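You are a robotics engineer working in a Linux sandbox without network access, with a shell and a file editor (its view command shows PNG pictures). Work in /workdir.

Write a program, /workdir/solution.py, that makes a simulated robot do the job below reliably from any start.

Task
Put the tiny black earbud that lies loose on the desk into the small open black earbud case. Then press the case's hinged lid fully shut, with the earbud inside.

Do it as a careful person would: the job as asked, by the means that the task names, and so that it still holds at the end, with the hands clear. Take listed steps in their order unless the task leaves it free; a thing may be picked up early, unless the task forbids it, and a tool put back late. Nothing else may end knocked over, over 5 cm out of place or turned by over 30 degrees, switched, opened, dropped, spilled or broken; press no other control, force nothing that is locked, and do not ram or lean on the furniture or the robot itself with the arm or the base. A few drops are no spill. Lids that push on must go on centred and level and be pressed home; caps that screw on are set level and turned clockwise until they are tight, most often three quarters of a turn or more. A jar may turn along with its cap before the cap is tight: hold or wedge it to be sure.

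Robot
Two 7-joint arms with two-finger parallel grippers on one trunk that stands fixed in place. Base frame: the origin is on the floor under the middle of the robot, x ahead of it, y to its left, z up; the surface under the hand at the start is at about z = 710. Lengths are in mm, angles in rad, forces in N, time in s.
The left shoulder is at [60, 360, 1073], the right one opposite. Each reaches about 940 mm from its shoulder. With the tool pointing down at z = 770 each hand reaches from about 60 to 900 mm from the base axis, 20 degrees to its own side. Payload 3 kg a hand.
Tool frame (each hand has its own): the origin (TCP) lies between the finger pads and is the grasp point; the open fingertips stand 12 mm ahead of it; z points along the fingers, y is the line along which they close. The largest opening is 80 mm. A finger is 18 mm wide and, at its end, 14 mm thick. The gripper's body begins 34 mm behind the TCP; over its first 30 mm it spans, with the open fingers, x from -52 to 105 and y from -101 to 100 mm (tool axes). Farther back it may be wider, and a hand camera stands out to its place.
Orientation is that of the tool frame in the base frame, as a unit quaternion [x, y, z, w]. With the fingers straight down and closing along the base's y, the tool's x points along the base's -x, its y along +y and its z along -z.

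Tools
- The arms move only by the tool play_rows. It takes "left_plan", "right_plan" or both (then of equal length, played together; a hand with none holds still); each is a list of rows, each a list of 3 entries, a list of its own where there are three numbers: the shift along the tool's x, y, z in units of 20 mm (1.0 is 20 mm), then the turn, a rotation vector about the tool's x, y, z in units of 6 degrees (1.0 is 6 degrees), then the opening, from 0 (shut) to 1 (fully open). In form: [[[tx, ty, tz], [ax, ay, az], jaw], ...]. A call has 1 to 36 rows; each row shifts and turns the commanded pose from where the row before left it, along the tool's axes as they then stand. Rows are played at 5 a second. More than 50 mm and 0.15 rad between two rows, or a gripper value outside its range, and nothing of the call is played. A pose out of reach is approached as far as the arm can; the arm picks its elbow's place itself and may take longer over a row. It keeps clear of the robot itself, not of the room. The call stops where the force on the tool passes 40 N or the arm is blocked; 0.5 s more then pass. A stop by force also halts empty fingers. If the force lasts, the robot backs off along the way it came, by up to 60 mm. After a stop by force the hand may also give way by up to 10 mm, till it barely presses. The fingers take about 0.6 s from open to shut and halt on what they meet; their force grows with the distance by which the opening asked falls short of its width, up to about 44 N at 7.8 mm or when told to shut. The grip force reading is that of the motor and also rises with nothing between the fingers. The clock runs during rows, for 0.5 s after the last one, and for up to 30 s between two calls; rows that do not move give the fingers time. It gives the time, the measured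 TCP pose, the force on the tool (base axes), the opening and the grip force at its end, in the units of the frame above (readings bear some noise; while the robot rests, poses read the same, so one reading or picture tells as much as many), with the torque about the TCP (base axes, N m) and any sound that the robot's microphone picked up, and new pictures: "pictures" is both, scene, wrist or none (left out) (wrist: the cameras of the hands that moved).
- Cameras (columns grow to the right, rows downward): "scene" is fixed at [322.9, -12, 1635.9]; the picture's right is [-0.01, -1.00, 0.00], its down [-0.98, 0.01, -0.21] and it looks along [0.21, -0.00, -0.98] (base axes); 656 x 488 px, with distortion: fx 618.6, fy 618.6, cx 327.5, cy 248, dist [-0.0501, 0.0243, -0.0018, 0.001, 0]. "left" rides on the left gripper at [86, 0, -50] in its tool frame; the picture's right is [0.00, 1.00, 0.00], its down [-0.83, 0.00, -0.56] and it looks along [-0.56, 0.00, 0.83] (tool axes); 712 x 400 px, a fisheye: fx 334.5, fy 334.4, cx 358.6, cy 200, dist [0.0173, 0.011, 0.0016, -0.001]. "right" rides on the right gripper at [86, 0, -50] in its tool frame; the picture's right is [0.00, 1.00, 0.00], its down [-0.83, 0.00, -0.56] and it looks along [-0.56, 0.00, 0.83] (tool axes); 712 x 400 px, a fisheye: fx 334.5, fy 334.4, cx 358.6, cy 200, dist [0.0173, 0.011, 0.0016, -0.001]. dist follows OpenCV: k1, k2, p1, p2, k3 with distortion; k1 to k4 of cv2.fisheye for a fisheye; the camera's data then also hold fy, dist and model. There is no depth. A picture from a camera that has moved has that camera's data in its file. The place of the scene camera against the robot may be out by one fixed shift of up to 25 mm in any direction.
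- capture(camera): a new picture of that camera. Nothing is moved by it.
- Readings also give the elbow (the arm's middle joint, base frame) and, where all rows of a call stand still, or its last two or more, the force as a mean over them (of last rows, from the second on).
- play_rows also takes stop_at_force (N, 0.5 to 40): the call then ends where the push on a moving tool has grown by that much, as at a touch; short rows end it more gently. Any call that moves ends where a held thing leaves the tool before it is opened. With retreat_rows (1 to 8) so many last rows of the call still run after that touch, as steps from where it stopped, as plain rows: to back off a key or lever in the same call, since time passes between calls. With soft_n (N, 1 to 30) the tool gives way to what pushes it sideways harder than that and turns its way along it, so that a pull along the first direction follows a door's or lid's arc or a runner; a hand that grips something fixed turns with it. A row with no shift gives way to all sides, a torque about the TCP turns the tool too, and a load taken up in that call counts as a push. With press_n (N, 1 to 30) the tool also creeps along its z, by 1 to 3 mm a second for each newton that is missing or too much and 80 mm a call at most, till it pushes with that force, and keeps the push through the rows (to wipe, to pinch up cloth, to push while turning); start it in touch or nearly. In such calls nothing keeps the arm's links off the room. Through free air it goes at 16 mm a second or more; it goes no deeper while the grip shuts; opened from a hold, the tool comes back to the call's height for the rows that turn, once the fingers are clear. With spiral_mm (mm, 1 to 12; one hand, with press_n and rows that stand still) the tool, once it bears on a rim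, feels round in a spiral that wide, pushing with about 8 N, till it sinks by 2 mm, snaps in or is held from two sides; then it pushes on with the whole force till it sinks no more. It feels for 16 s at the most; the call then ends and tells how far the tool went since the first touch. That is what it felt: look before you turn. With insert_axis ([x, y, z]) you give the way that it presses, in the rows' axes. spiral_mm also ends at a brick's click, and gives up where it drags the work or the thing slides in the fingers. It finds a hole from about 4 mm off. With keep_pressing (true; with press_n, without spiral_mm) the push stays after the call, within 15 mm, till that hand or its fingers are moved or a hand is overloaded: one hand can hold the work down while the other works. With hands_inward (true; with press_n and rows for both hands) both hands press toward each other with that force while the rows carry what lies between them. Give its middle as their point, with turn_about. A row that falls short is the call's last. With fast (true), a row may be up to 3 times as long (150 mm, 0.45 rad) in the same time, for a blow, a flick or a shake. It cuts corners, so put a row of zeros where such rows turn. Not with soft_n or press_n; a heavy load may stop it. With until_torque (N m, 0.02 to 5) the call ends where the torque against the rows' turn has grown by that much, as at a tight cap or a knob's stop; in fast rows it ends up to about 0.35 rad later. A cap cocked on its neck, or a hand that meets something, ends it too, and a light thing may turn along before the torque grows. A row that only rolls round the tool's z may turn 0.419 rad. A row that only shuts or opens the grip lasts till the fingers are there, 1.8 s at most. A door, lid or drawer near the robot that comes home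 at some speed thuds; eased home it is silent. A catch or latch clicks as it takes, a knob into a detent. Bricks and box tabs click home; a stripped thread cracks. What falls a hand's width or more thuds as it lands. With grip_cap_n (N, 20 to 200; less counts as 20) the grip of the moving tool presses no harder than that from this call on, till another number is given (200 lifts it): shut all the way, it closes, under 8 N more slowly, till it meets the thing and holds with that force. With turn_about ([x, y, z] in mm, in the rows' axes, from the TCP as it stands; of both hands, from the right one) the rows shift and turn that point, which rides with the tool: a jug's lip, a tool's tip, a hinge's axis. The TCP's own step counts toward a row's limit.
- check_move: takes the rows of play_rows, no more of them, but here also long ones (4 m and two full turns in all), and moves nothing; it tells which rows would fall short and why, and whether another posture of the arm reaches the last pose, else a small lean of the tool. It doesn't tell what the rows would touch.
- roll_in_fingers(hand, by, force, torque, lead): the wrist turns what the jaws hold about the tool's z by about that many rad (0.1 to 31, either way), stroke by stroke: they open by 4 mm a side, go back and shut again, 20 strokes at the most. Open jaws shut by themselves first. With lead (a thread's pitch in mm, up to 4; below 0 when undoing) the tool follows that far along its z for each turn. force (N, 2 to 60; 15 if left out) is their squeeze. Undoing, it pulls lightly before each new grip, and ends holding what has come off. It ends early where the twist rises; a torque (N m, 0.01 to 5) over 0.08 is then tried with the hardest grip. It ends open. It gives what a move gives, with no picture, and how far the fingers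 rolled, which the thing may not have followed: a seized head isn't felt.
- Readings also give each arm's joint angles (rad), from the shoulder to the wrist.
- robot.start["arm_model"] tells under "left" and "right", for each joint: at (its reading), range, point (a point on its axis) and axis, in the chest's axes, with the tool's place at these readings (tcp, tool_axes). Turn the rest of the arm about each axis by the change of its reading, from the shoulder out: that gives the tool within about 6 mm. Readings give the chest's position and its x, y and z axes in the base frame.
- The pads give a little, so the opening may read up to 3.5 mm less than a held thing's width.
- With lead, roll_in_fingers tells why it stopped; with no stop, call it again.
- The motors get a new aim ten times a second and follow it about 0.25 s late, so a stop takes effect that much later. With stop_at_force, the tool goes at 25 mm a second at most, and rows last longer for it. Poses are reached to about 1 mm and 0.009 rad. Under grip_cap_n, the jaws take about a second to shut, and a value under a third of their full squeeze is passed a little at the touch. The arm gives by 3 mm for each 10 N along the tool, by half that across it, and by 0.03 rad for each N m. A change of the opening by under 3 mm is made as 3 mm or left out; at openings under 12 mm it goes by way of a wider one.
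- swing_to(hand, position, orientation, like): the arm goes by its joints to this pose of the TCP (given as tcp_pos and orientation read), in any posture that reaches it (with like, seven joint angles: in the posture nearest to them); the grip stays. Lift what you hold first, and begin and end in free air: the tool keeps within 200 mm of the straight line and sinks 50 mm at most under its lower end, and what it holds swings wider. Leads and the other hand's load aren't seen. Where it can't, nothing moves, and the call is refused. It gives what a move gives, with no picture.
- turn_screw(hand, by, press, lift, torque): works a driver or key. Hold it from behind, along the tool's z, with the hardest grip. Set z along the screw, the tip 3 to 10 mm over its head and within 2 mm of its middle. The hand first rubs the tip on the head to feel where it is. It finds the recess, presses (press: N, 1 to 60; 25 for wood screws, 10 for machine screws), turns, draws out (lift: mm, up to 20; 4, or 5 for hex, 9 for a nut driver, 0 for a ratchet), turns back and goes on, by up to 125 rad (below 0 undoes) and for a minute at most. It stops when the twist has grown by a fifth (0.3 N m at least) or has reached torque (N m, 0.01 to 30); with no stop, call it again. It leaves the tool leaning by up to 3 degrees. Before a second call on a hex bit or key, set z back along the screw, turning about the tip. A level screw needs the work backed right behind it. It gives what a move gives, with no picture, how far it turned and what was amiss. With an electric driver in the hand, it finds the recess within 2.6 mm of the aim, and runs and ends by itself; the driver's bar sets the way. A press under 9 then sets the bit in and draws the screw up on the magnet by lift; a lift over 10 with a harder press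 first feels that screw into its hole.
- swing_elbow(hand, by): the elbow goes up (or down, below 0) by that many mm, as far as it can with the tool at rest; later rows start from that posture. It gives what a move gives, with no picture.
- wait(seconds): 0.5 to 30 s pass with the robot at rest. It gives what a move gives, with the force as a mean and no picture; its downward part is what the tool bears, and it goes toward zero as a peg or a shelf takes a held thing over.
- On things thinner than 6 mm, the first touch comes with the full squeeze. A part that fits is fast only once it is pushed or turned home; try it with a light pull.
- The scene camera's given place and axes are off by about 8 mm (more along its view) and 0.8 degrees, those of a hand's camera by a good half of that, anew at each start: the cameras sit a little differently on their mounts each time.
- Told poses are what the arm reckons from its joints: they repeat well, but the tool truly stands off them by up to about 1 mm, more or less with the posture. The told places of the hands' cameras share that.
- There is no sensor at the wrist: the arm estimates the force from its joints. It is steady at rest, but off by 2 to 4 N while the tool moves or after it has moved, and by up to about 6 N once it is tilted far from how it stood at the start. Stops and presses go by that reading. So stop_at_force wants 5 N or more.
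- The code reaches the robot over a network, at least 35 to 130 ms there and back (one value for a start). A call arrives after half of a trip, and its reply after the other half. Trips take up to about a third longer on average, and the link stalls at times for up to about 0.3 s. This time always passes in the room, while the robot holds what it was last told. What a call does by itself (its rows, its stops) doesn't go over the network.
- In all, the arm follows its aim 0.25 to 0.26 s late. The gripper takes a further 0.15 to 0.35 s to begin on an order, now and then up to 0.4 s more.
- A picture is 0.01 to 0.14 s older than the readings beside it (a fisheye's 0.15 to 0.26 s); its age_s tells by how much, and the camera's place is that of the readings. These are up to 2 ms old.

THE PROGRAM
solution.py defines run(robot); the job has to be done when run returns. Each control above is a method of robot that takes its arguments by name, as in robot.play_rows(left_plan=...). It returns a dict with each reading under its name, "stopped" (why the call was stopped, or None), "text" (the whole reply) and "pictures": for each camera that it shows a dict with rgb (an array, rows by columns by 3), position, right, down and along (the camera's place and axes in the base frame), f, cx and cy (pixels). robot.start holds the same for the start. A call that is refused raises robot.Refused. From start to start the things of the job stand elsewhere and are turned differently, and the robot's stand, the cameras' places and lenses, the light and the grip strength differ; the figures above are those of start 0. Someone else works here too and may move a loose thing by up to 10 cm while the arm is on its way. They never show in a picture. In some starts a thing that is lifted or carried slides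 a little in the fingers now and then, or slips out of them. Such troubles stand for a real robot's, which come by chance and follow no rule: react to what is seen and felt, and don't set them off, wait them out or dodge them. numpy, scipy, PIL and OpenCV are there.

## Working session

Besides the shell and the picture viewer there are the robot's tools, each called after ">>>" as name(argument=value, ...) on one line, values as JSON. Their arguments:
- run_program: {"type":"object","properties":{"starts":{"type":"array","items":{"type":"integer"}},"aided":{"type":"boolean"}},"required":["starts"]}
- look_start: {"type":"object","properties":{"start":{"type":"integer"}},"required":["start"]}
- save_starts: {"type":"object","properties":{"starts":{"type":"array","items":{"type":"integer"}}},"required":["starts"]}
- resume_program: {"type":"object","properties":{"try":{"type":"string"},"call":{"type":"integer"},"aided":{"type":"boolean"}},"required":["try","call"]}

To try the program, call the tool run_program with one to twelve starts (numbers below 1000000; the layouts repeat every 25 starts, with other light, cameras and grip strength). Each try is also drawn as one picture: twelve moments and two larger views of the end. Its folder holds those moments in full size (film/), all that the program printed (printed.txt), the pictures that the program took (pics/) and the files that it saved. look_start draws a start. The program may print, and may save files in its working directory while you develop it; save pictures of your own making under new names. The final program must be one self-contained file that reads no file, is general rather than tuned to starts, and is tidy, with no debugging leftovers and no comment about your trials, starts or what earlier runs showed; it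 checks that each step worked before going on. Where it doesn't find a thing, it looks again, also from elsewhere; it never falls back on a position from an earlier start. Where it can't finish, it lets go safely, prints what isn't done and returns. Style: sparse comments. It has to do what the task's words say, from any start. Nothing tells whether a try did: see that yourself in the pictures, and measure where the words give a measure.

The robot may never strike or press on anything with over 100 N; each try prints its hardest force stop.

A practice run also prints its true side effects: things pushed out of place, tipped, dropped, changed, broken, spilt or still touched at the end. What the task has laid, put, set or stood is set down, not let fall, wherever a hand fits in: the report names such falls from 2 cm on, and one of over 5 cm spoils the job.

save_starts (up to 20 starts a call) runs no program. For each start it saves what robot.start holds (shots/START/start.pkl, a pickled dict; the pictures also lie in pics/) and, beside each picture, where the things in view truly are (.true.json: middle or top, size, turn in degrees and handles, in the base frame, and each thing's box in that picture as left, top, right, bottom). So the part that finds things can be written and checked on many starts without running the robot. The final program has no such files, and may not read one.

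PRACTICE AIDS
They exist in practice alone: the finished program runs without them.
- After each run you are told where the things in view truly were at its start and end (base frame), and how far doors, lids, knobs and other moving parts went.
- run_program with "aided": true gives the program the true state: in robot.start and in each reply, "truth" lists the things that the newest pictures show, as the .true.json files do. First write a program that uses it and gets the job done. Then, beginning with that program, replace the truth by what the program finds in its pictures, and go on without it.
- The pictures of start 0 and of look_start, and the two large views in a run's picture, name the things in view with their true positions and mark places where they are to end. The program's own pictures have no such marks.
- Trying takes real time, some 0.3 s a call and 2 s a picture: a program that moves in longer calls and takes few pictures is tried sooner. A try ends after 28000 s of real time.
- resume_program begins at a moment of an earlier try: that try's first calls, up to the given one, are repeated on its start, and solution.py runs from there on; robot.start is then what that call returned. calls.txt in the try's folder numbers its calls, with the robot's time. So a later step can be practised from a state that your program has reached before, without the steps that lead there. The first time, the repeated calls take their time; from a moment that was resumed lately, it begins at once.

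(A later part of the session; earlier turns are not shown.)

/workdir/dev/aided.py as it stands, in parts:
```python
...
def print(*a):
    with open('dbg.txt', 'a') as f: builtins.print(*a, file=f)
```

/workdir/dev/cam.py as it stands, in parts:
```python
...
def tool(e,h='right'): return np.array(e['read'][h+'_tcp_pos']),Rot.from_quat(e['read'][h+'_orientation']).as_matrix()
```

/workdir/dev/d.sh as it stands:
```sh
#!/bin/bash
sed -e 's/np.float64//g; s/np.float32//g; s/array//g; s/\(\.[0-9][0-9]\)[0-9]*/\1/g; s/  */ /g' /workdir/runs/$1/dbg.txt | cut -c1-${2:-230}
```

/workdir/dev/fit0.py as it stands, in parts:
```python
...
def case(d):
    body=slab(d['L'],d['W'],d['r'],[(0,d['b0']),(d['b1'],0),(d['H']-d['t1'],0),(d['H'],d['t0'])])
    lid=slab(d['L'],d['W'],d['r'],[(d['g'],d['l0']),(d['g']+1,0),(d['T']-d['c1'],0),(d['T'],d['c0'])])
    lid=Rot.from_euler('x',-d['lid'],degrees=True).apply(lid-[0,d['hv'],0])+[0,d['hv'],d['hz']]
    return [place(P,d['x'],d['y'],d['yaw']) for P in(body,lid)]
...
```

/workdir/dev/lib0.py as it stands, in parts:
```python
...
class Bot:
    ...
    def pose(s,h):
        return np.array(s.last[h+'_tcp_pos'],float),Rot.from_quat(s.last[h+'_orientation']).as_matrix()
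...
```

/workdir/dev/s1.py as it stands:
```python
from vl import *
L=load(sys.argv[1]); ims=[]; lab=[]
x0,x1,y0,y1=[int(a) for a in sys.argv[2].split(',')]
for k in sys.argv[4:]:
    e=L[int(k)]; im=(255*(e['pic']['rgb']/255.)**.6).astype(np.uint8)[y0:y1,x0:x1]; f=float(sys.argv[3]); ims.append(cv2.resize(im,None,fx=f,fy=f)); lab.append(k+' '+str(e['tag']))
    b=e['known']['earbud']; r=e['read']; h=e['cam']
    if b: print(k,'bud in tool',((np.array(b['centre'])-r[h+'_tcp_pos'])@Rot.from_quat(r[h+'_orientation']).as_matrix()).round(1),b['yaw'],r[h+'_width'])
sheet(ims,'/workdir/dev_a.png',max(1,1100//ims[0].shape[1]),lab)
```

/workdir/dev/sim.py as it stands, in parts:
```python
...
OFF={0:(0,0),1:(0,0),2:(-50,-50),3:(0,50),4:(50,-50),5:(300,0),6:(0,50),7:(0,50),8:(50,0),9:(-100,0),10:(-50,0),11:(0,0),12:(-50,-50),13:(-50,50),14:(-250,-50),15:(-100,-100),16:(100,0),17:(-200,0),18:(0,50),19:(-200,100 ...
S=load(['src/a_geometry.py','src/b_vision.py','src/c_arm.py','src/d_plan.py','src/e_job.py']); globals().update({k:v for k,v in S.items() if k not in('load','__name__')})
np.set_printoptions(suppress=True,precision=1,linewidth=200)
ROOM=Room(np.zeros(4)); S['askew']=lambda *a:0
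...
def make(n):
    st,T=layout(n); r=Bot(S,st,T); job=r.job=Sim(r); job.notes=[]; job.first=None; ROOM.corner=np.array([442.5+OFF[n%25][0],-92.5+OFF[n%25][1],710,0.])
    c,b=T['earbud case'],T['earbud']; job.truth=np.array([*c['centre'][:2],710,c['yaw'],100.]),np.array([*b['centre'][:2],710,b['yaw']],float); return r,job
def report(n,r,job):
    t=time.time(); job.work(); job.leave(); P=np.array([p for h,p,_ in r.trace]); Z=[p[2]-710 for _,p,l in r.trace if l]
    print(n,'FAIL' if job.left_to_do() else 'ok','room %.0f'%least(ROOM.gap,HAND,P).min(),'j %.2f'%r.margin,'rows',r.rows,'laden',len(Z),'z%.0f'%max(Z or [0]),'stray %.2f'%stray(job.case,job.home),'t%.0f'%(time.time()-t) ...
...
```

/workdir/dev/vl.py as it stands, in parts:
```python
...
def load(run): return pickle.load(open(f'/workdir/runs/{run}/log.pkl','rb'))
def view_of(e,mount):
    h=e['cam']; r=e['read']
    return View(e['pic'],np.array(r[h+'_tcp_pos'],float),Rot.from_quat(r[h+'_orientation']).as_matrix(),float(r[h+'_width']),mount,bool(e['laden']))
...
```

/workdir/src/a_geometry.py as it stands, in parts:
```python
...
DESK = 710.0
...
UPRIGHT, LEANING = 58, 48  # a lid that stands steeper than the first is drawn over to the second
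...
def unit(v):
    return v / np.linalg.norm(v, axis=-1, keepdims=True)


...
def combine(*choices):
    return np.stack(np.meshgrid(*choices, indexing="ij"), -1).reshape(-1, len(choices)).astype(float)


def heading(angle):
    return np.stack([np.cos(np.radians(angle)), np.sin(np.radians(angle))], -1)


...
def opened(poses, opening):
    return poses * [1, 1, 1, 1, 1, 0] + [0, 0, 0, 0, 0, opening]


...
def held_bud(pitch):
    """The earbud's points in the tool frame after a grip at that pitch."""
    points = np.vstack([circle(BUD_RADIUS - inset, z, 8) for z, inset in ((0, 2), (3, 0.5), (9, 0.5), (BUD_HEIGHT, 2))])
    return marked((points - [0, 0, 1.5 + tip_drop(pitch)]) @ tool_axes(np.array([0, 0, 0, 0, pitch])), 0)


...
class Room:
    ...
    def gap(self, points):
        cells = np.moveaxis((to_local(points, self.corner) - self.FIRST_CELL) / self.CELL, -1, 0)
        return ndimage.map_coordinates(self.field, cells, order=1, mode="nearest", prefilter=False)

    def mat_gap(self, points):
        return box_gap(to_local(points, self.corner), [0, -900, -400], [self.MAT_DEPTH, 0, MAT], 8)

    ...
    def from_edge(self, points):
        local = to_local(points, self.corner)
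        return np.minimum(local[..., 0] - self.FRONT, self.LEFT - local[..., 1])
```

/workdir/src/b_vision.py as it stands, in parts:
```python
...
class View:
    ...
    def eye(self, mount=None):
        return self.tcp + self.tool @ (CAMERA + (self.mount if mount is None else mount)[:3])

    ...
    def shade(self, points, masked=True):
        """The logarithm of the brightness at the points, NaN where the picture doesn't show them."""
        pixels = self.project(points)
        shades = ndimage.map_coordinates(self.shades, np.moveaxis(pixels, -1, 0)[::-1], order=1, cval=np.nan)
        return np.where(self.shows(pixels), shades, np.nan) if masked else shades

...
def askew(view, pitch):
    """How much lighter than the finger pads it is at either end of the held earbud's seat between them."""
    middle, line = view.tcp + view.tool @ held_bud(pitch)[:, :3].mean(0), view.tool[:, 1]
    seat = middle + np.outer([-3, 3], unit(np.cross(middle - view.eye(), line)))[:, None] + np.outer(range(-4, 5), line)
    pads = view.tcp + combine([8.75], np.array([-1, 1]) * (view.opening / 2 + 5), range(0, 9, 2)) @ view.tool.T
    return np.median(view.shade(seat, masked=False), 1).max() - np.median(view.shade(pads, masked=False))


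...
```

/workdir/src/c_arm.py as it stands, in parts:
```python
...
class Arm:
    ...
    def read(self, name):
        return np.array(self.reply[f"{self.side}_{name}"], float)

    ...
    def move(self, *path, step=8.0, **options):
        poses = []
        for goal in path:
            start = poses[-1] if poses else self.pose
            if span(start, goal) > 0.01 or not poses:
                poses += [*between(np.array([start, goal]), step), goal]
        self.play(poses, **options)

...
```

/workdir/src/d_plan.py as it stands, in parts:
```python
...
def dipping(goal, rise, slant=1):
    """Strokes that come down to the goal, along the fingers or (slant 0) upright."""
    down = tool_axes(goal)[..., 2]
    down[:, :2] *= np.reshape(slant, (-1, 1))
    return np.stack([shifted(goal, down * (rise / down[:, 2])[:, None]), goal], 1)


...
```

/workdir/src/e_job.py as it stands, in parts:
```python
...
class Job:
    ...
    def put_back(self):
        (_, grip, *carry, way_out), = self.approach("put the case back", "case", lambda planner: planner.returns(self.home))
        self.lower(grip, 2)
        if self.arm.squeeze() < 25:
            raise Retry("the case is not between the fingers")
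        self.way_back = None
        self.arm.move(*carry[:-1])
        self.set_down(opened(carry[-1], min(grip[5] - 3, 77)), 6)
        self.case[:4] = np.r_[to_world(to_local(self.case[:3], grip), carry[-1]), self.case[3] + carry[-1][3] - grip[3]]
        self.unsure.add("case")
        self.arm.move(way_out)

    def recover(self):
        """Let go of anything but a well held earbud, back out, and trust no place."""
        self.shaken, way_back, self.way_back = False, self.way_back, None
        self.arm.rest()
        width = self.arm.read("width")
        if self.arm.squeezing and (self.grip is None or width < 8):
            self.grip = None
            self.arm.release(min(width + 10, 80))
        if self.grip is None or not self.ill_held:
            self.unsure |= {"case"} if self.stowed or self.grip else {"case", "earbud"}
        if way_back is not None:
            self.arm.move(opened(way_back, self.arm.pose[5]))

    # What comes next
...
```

```bash
cd /workdir; export OMP_NUM_THREADS=1; dev/d.sh 026_start102 170 | sed -n '/put_back call 128/,/put_back call 143/p'; python - <<'E'
import pickle,numpy as np
np.set_printoptions(suppress=True,precision=1,linewidth=200)
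M=pickle.load(open('/workdir/runs/026_start102/moves.pkl','rb'))
for m in M:
    if 128<=m['n']<=142: print(m['n'],m['side'],m['poses'][0],m['poses'][-1],len(m['poses']),m['f'])
E
grep STOP runs/026_start102/dbg.txt | cut -c150-520; ls runs/026_start102/film; cd dev; python s1.py 026_start102 0,712,0,400 0.75 14 26 27 28
```

```text
put_back call 128 cpu 80 
 go right ('9', ([ 390., -440., 1080., 0., 0., 80.]))
 go left ('171', ([605., -6., 762., -63., 6., 80.]))
 truth [626.0, 20.0, 720.0] 39.0 -0.0 None None
 slip 27 ((0.89), (0.0), ([ 0.75, -0.75, 0. ]))
 STOP 138 stopped in row 3 (left hand): the force on the tool changed by as much as was asked; the commanded pose now lies on the row's line, as far along as the tool got
recover call 138 cpu 89 
survey call 140 cpu 89 
 go left ('44', ([621., 29., 892., -63., 17., 60.]))
 truth [642.0, 25.0, 720.0] 18.0 0.2 None None
 find_case 28 ((0.92), ([642.02, 24.71, 710. , 198.57, -8.13]))
put_back call 143 cpu 98 
129 right [633.8  20.1 891.7 179.   17.   60. ] [ 390. -440. 1080.    0.    0.   80.] 36 [ 1.3 -1.  -0.8]
131 left [ 390.  440. 1080.   -0.    0.   80.] [625.1  20.2 762.1 -51.2   6.   80. ] 43 [0.9 2.8 0.1]
134 left [625.1  20.2 762.1 -51.2   6.   80. ] [625.8  19.4 762.1 -51.2   6.   80. ] 3 [0.  1.3 1.3]
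135 left [625.8  19.4 762.1 -51.2   6.   80. ] [625.8  19.4 725.8 -51.2   6.   80. ] 7 [1.1 2.8 0.4]
136 left [625.8  19.4 725.8 -51.2   6.   80. ] [625.8  19.4 725.8 -51.2   6.   80. ] 2 [0.9 2.2 0.1]
137 left [625.8  19.4 725.8 -51.2   6.   65.7] [605.7  -6.8 733.8 -63.4   6.   80. ] 11 [-0.6  1.3  0.1]
138 left [605.7  -6.8 733.8 -63.4   6.   80. ] [605.7  -6.8 725.8 -63.4   6.   77. ] 4 [0.4 2.6 0.4]
140 left [604.7  -6.8 733.1 -62.7   5.7  65.7] [604.7  -6.8 733.1 -62.7   5.7  75.7] 2 [ 0.7  2.5 -0.7]
141 left [604.7  -6.8 733.1 -62.7   5.7  75.7] [621.1  28.5 891.7 -62.7  17.   60. ] 22 [ 0.8  1.9 -0.3]
ar along as the tool got | clock: 356.1 / left_tcp_pos: [604.7, -6.8, 733.1] / left_orientation: [0.52, 0.853, 0.026, -0.042] / left_ft_force: [0.4, 2.6, 0.4] / left_ft_torque: [-0.15, 0.11, 0.1] / left_width: 65.7 / left_grip_force: 21.3 / left_joint angles: [0.15, 0.984, 0.52, 1.602, -0.679, 0.838, -0.105] / left_elbow: [353.1, 274.0, 1187.9] / right_tcp_pos: [389.8,
00_0s.png
01_84s.png
02_132s.png
03_179s.png
04_247s.png
05_272s.png
06_283s.png
07_311s.png
08_349s.png
09_356s.png
10_405s.png
11_428s.png
14 bud in tool [2.7 0.  8.1] 150.0 14.3
26 bud in tool [-68.2   1.3 157.6] 129.0 59.6
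```

View /workdir/dev_a.png

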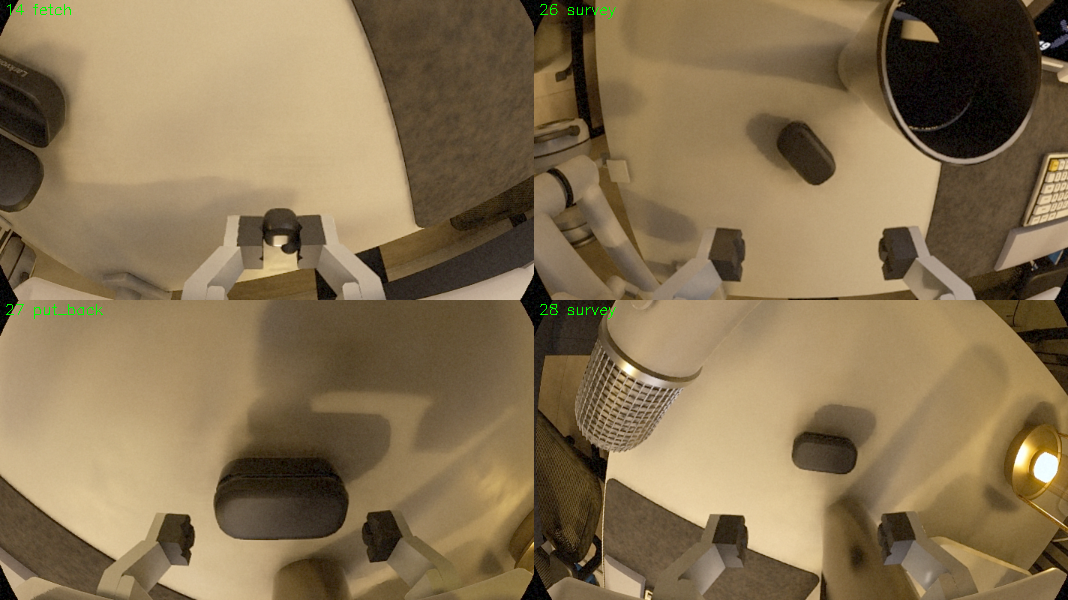

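```bash
cd /workdir; export OMP_NUM_THREADS=1; python - <<'E'
def sub(f,a,b):
    s=open(f).read(); assert s.count(a)==1,(f,a,s.count(a)); open(f,'w').write(s.replace(a,b))
sub('src/b_vision.py','''    """How much lighter than the finger pads it is at either end of the held earbud's seat between them."""
    middle, line = view.tcp + view.tool @ held_bud(pitch)[:, :3].mean(0), view.tool[:, 1]
    seat = middle + np.outer([-3, 3], unit(np.cross(middle - view.eye(), line)))[:, None] + np.outer(range(-4, 5), line)
    pads = view.tcp + combine([8.75], np.array([-1, 1]) * (view.opening / 2 + 5), range(0, 9, 2)) @ view.tool.T
    return np.median(view.shade(seat, masked=False), 1).max() - np.median(view.shade(pads, masked=False))
''','''    """Signs that the held earbud is off its seat: it is light there, and dark a little way to the other side."""
    middle, line = view.tcp + view.tool @ held_bud(pitch)[:, :3].mean(0), view.tool[:, 1]
    probes = middle + np.outer([-3, 3, 10, -10], unit(np.cross(middle - view.eye(), line)))
    seat, beside = np.split(np.median(view.shade(probes[:, None] + np.outer(range(-4, 5), line), masked=False), 1), 2)
    pads = view.tcp + combine([8.75], np.array([-1, 1]) * (view.opening / 2 + 5), range(0, 9, 2)) @ view.tool.T
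    return np.max(seat - np.maximum(beside, np.median(view.shade(pads, masked=False))))
''')
sub('src/e_job.py','''min(grip[5] - 3, 77)), 6)''','''min(grip[5] - 3, 77)), 12)''')
sub('src/e_job.py','''        if way_back is not None:
            self.arm.move(opened(way_back, self.arm.pose[5]))
''','''        if way_back is None:
            way_back = dipping(self.arm.pose[None], max(DESK + 48 - self.arm.pose[2], 0))[0, 0]
        self.arm.move(opened(way_back, self.arm.pose[5]))
''')
E
cd dev; cat > z8.py <<'E'
from vl import *
for r in sorted(p.split('/')[-2] for p in glob.glob('/workdir/runs/*/log.pkl')):
    if r[:3]<'023' and r!='020_start107': continue
    for e in load(r):
        if e['laden'] and (e['tag']=='fetch' or r[:3]=='020'):
            v=view_of(e,e['mount']); R=v.tool; print('%s:%.2f'%(r[-3:],askew(v,np.degrees(np.arctan2(R[2,0],-R[2,2])))),end=' ')
E
python z8.py
cat > mc.py <<'E'
"""Offline runs with the case (or earbud) nudged at random: python mc.py seed0 seed1 [bud]"""
from sim import *
import io,contextlib,traceback
_shut=Job.shut
def shut(s):
    up=s.case[4]>UPRIGHT; _shut(s)
    if up: s.case[:2]+=heading(s.case[3]+90)*s.rng.uniform(2,13); s.case[3]+=s.rng.normal()*7
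Job.shut=shut
for seed in (range(int(sys.argv[1]),int(sys.argv[2])) if ',' not in sys.argv[1] else map(int,filter(None,sys.argv[1].split(',')))):
    rng=np.random.default_rng(seed); n=seed%25; r,job=make(n); job.rng=rng; case,bud=job.truth; job.first=case.copy(); S['RANDOM']=np.random.default_rng(0)
    thing=bud if 'bud' in sys.argv else case; t0=thing.copy()
    while True:
        thing[:2]=t0[:2]+heading(rng.uniform(0,360))*rng.uniform(45,100); thing[3]=t0[3]+rng.uniform(-25,25); R=38 if thing is case else 12
        if ROOM.from_edge(thing[:3])>R and ROOM.mat_gap(thing[:3]+[0,0,1])>R-10 and ROOM.gap(thing[:3]+[0,0,15])>R and np.linalg.norm(case[:2]-bud[:2])>55: break
    print('seed',seed,(thing[:2]-ROOM.corner[:2]+[442.5,-92.5]).round(),'%.0f'%thing[3],end=' | ')
    out=io.StringIO()
    try:
        with contextlib.redirect_stdout(out): report(n,r,job)
    except Exception: print(traceback.format_exc()[-600:])
    L=out.getvalue().splitlines(); print(L[-1] if L else '',*sorted(set(l[14:] for l in L[:-1])),flush=True)
E
nohup python mc.py 0 50 > /tmp/mc0.txt 2>&1 &
nohup python mc.py 50 100 > /tmp/mc1.txt 2>&1 &
sleep 5; echo
```

```text
107:-0.12 107:-0.08 107:1.08 107:0.58 107:0.49 107:0.45 107:0.48 107:0.90 107:1.05 107:0.35 107:0.60 107:0.08 104:-0.21 104:-0.22 104:-1.64 107:-0.99 109:-1.02 109:-1.68 114:-0.25 114:-1.10 117:-0.67 119:-1.13 119:-2.18 104:-0.69 109:-0.98 109:-1.67 114:-0.26 114:-1.05 117:-2.28 117:-2.35 117:-0.74 107:-0.93 111:-2.54 112:-0.22 113:-2.39 115:-1.35 116:-1.94 118:-1.37 119:-0.56 101:-0.91 102:-0.49 102:0.22 102:-0.62 102:-1.51 105:-0.25 120:-0.89 121:-1.56 122:-0.70 123:-1.52 124:-1.45 
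```

```bash
cd /workdir; wc -l /tmp/mc0.txt /tmp/mc1.txt; grep -v " ok " /tmp/mc*.txt | head -50; ps aux | grep mc.py | head
```

```text
   8 /tmp/mc0.txt
   8 /tmp/mc1.txt
  16 total
/tmp/mc0.txt:Traceback (most recent call last):
/tmp/mc0.txt:  File "/workdir/dev/mc.py", line 14, in <module>
/tmp/mc0.txt:    if ROOM.from_edge(thing[:3])>R and ROOM.mat_gap(thing[:3]+[0,0,1])>R-10 and ROOM.gap(thing[:3]+[0,0,15])>R and np.linalg.norm(case[:2]-bud[:2])>55: break
/tmp/mc0.txt:                                                                                ~~~~~~~~^^^^^^^^^^^^^^^^^^^^
/tmp/mc0.txt:  File "sol", line 240, in gap
/tmp/mc0.txt:    raise RuntimeError('input and output rank must be > 0')
/tmp/mc0.txt:RuntimeError: input and output rank must be > 0
/tmp/mc1.txt:Traceback (most recent call last):
/tmp/mc1.txt:  File "/workdir/dev/mc.py", line 14, in <module>
/tmp/mc1.txt:    if ROOM.from_edge(thing[:3])>R and ROOM.mat_gap(thing[:3]+[0,0,1])>R-10 and ROOM.gap(thing[:3]+[0,0,15])>R and np.linalg.norm(case[:2]-bud[:2])>55: break
/tmp/mc1.txt:                                                                                ~~~~~~~~^^^^^^^^^^^^^^^^^^^^
/tmp/mc1.txt:  File "sol", line 240, in gap
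/tmp/mc1.txt:    raise RuntimeError('input and output rank must be > 0')
/tmp/mc1.txt:RuntimeError: input and output rank must be > 0
agent     7401  0.0  0.0   4320  2696 ?        S    14:22   0:00 grep mc.py
```

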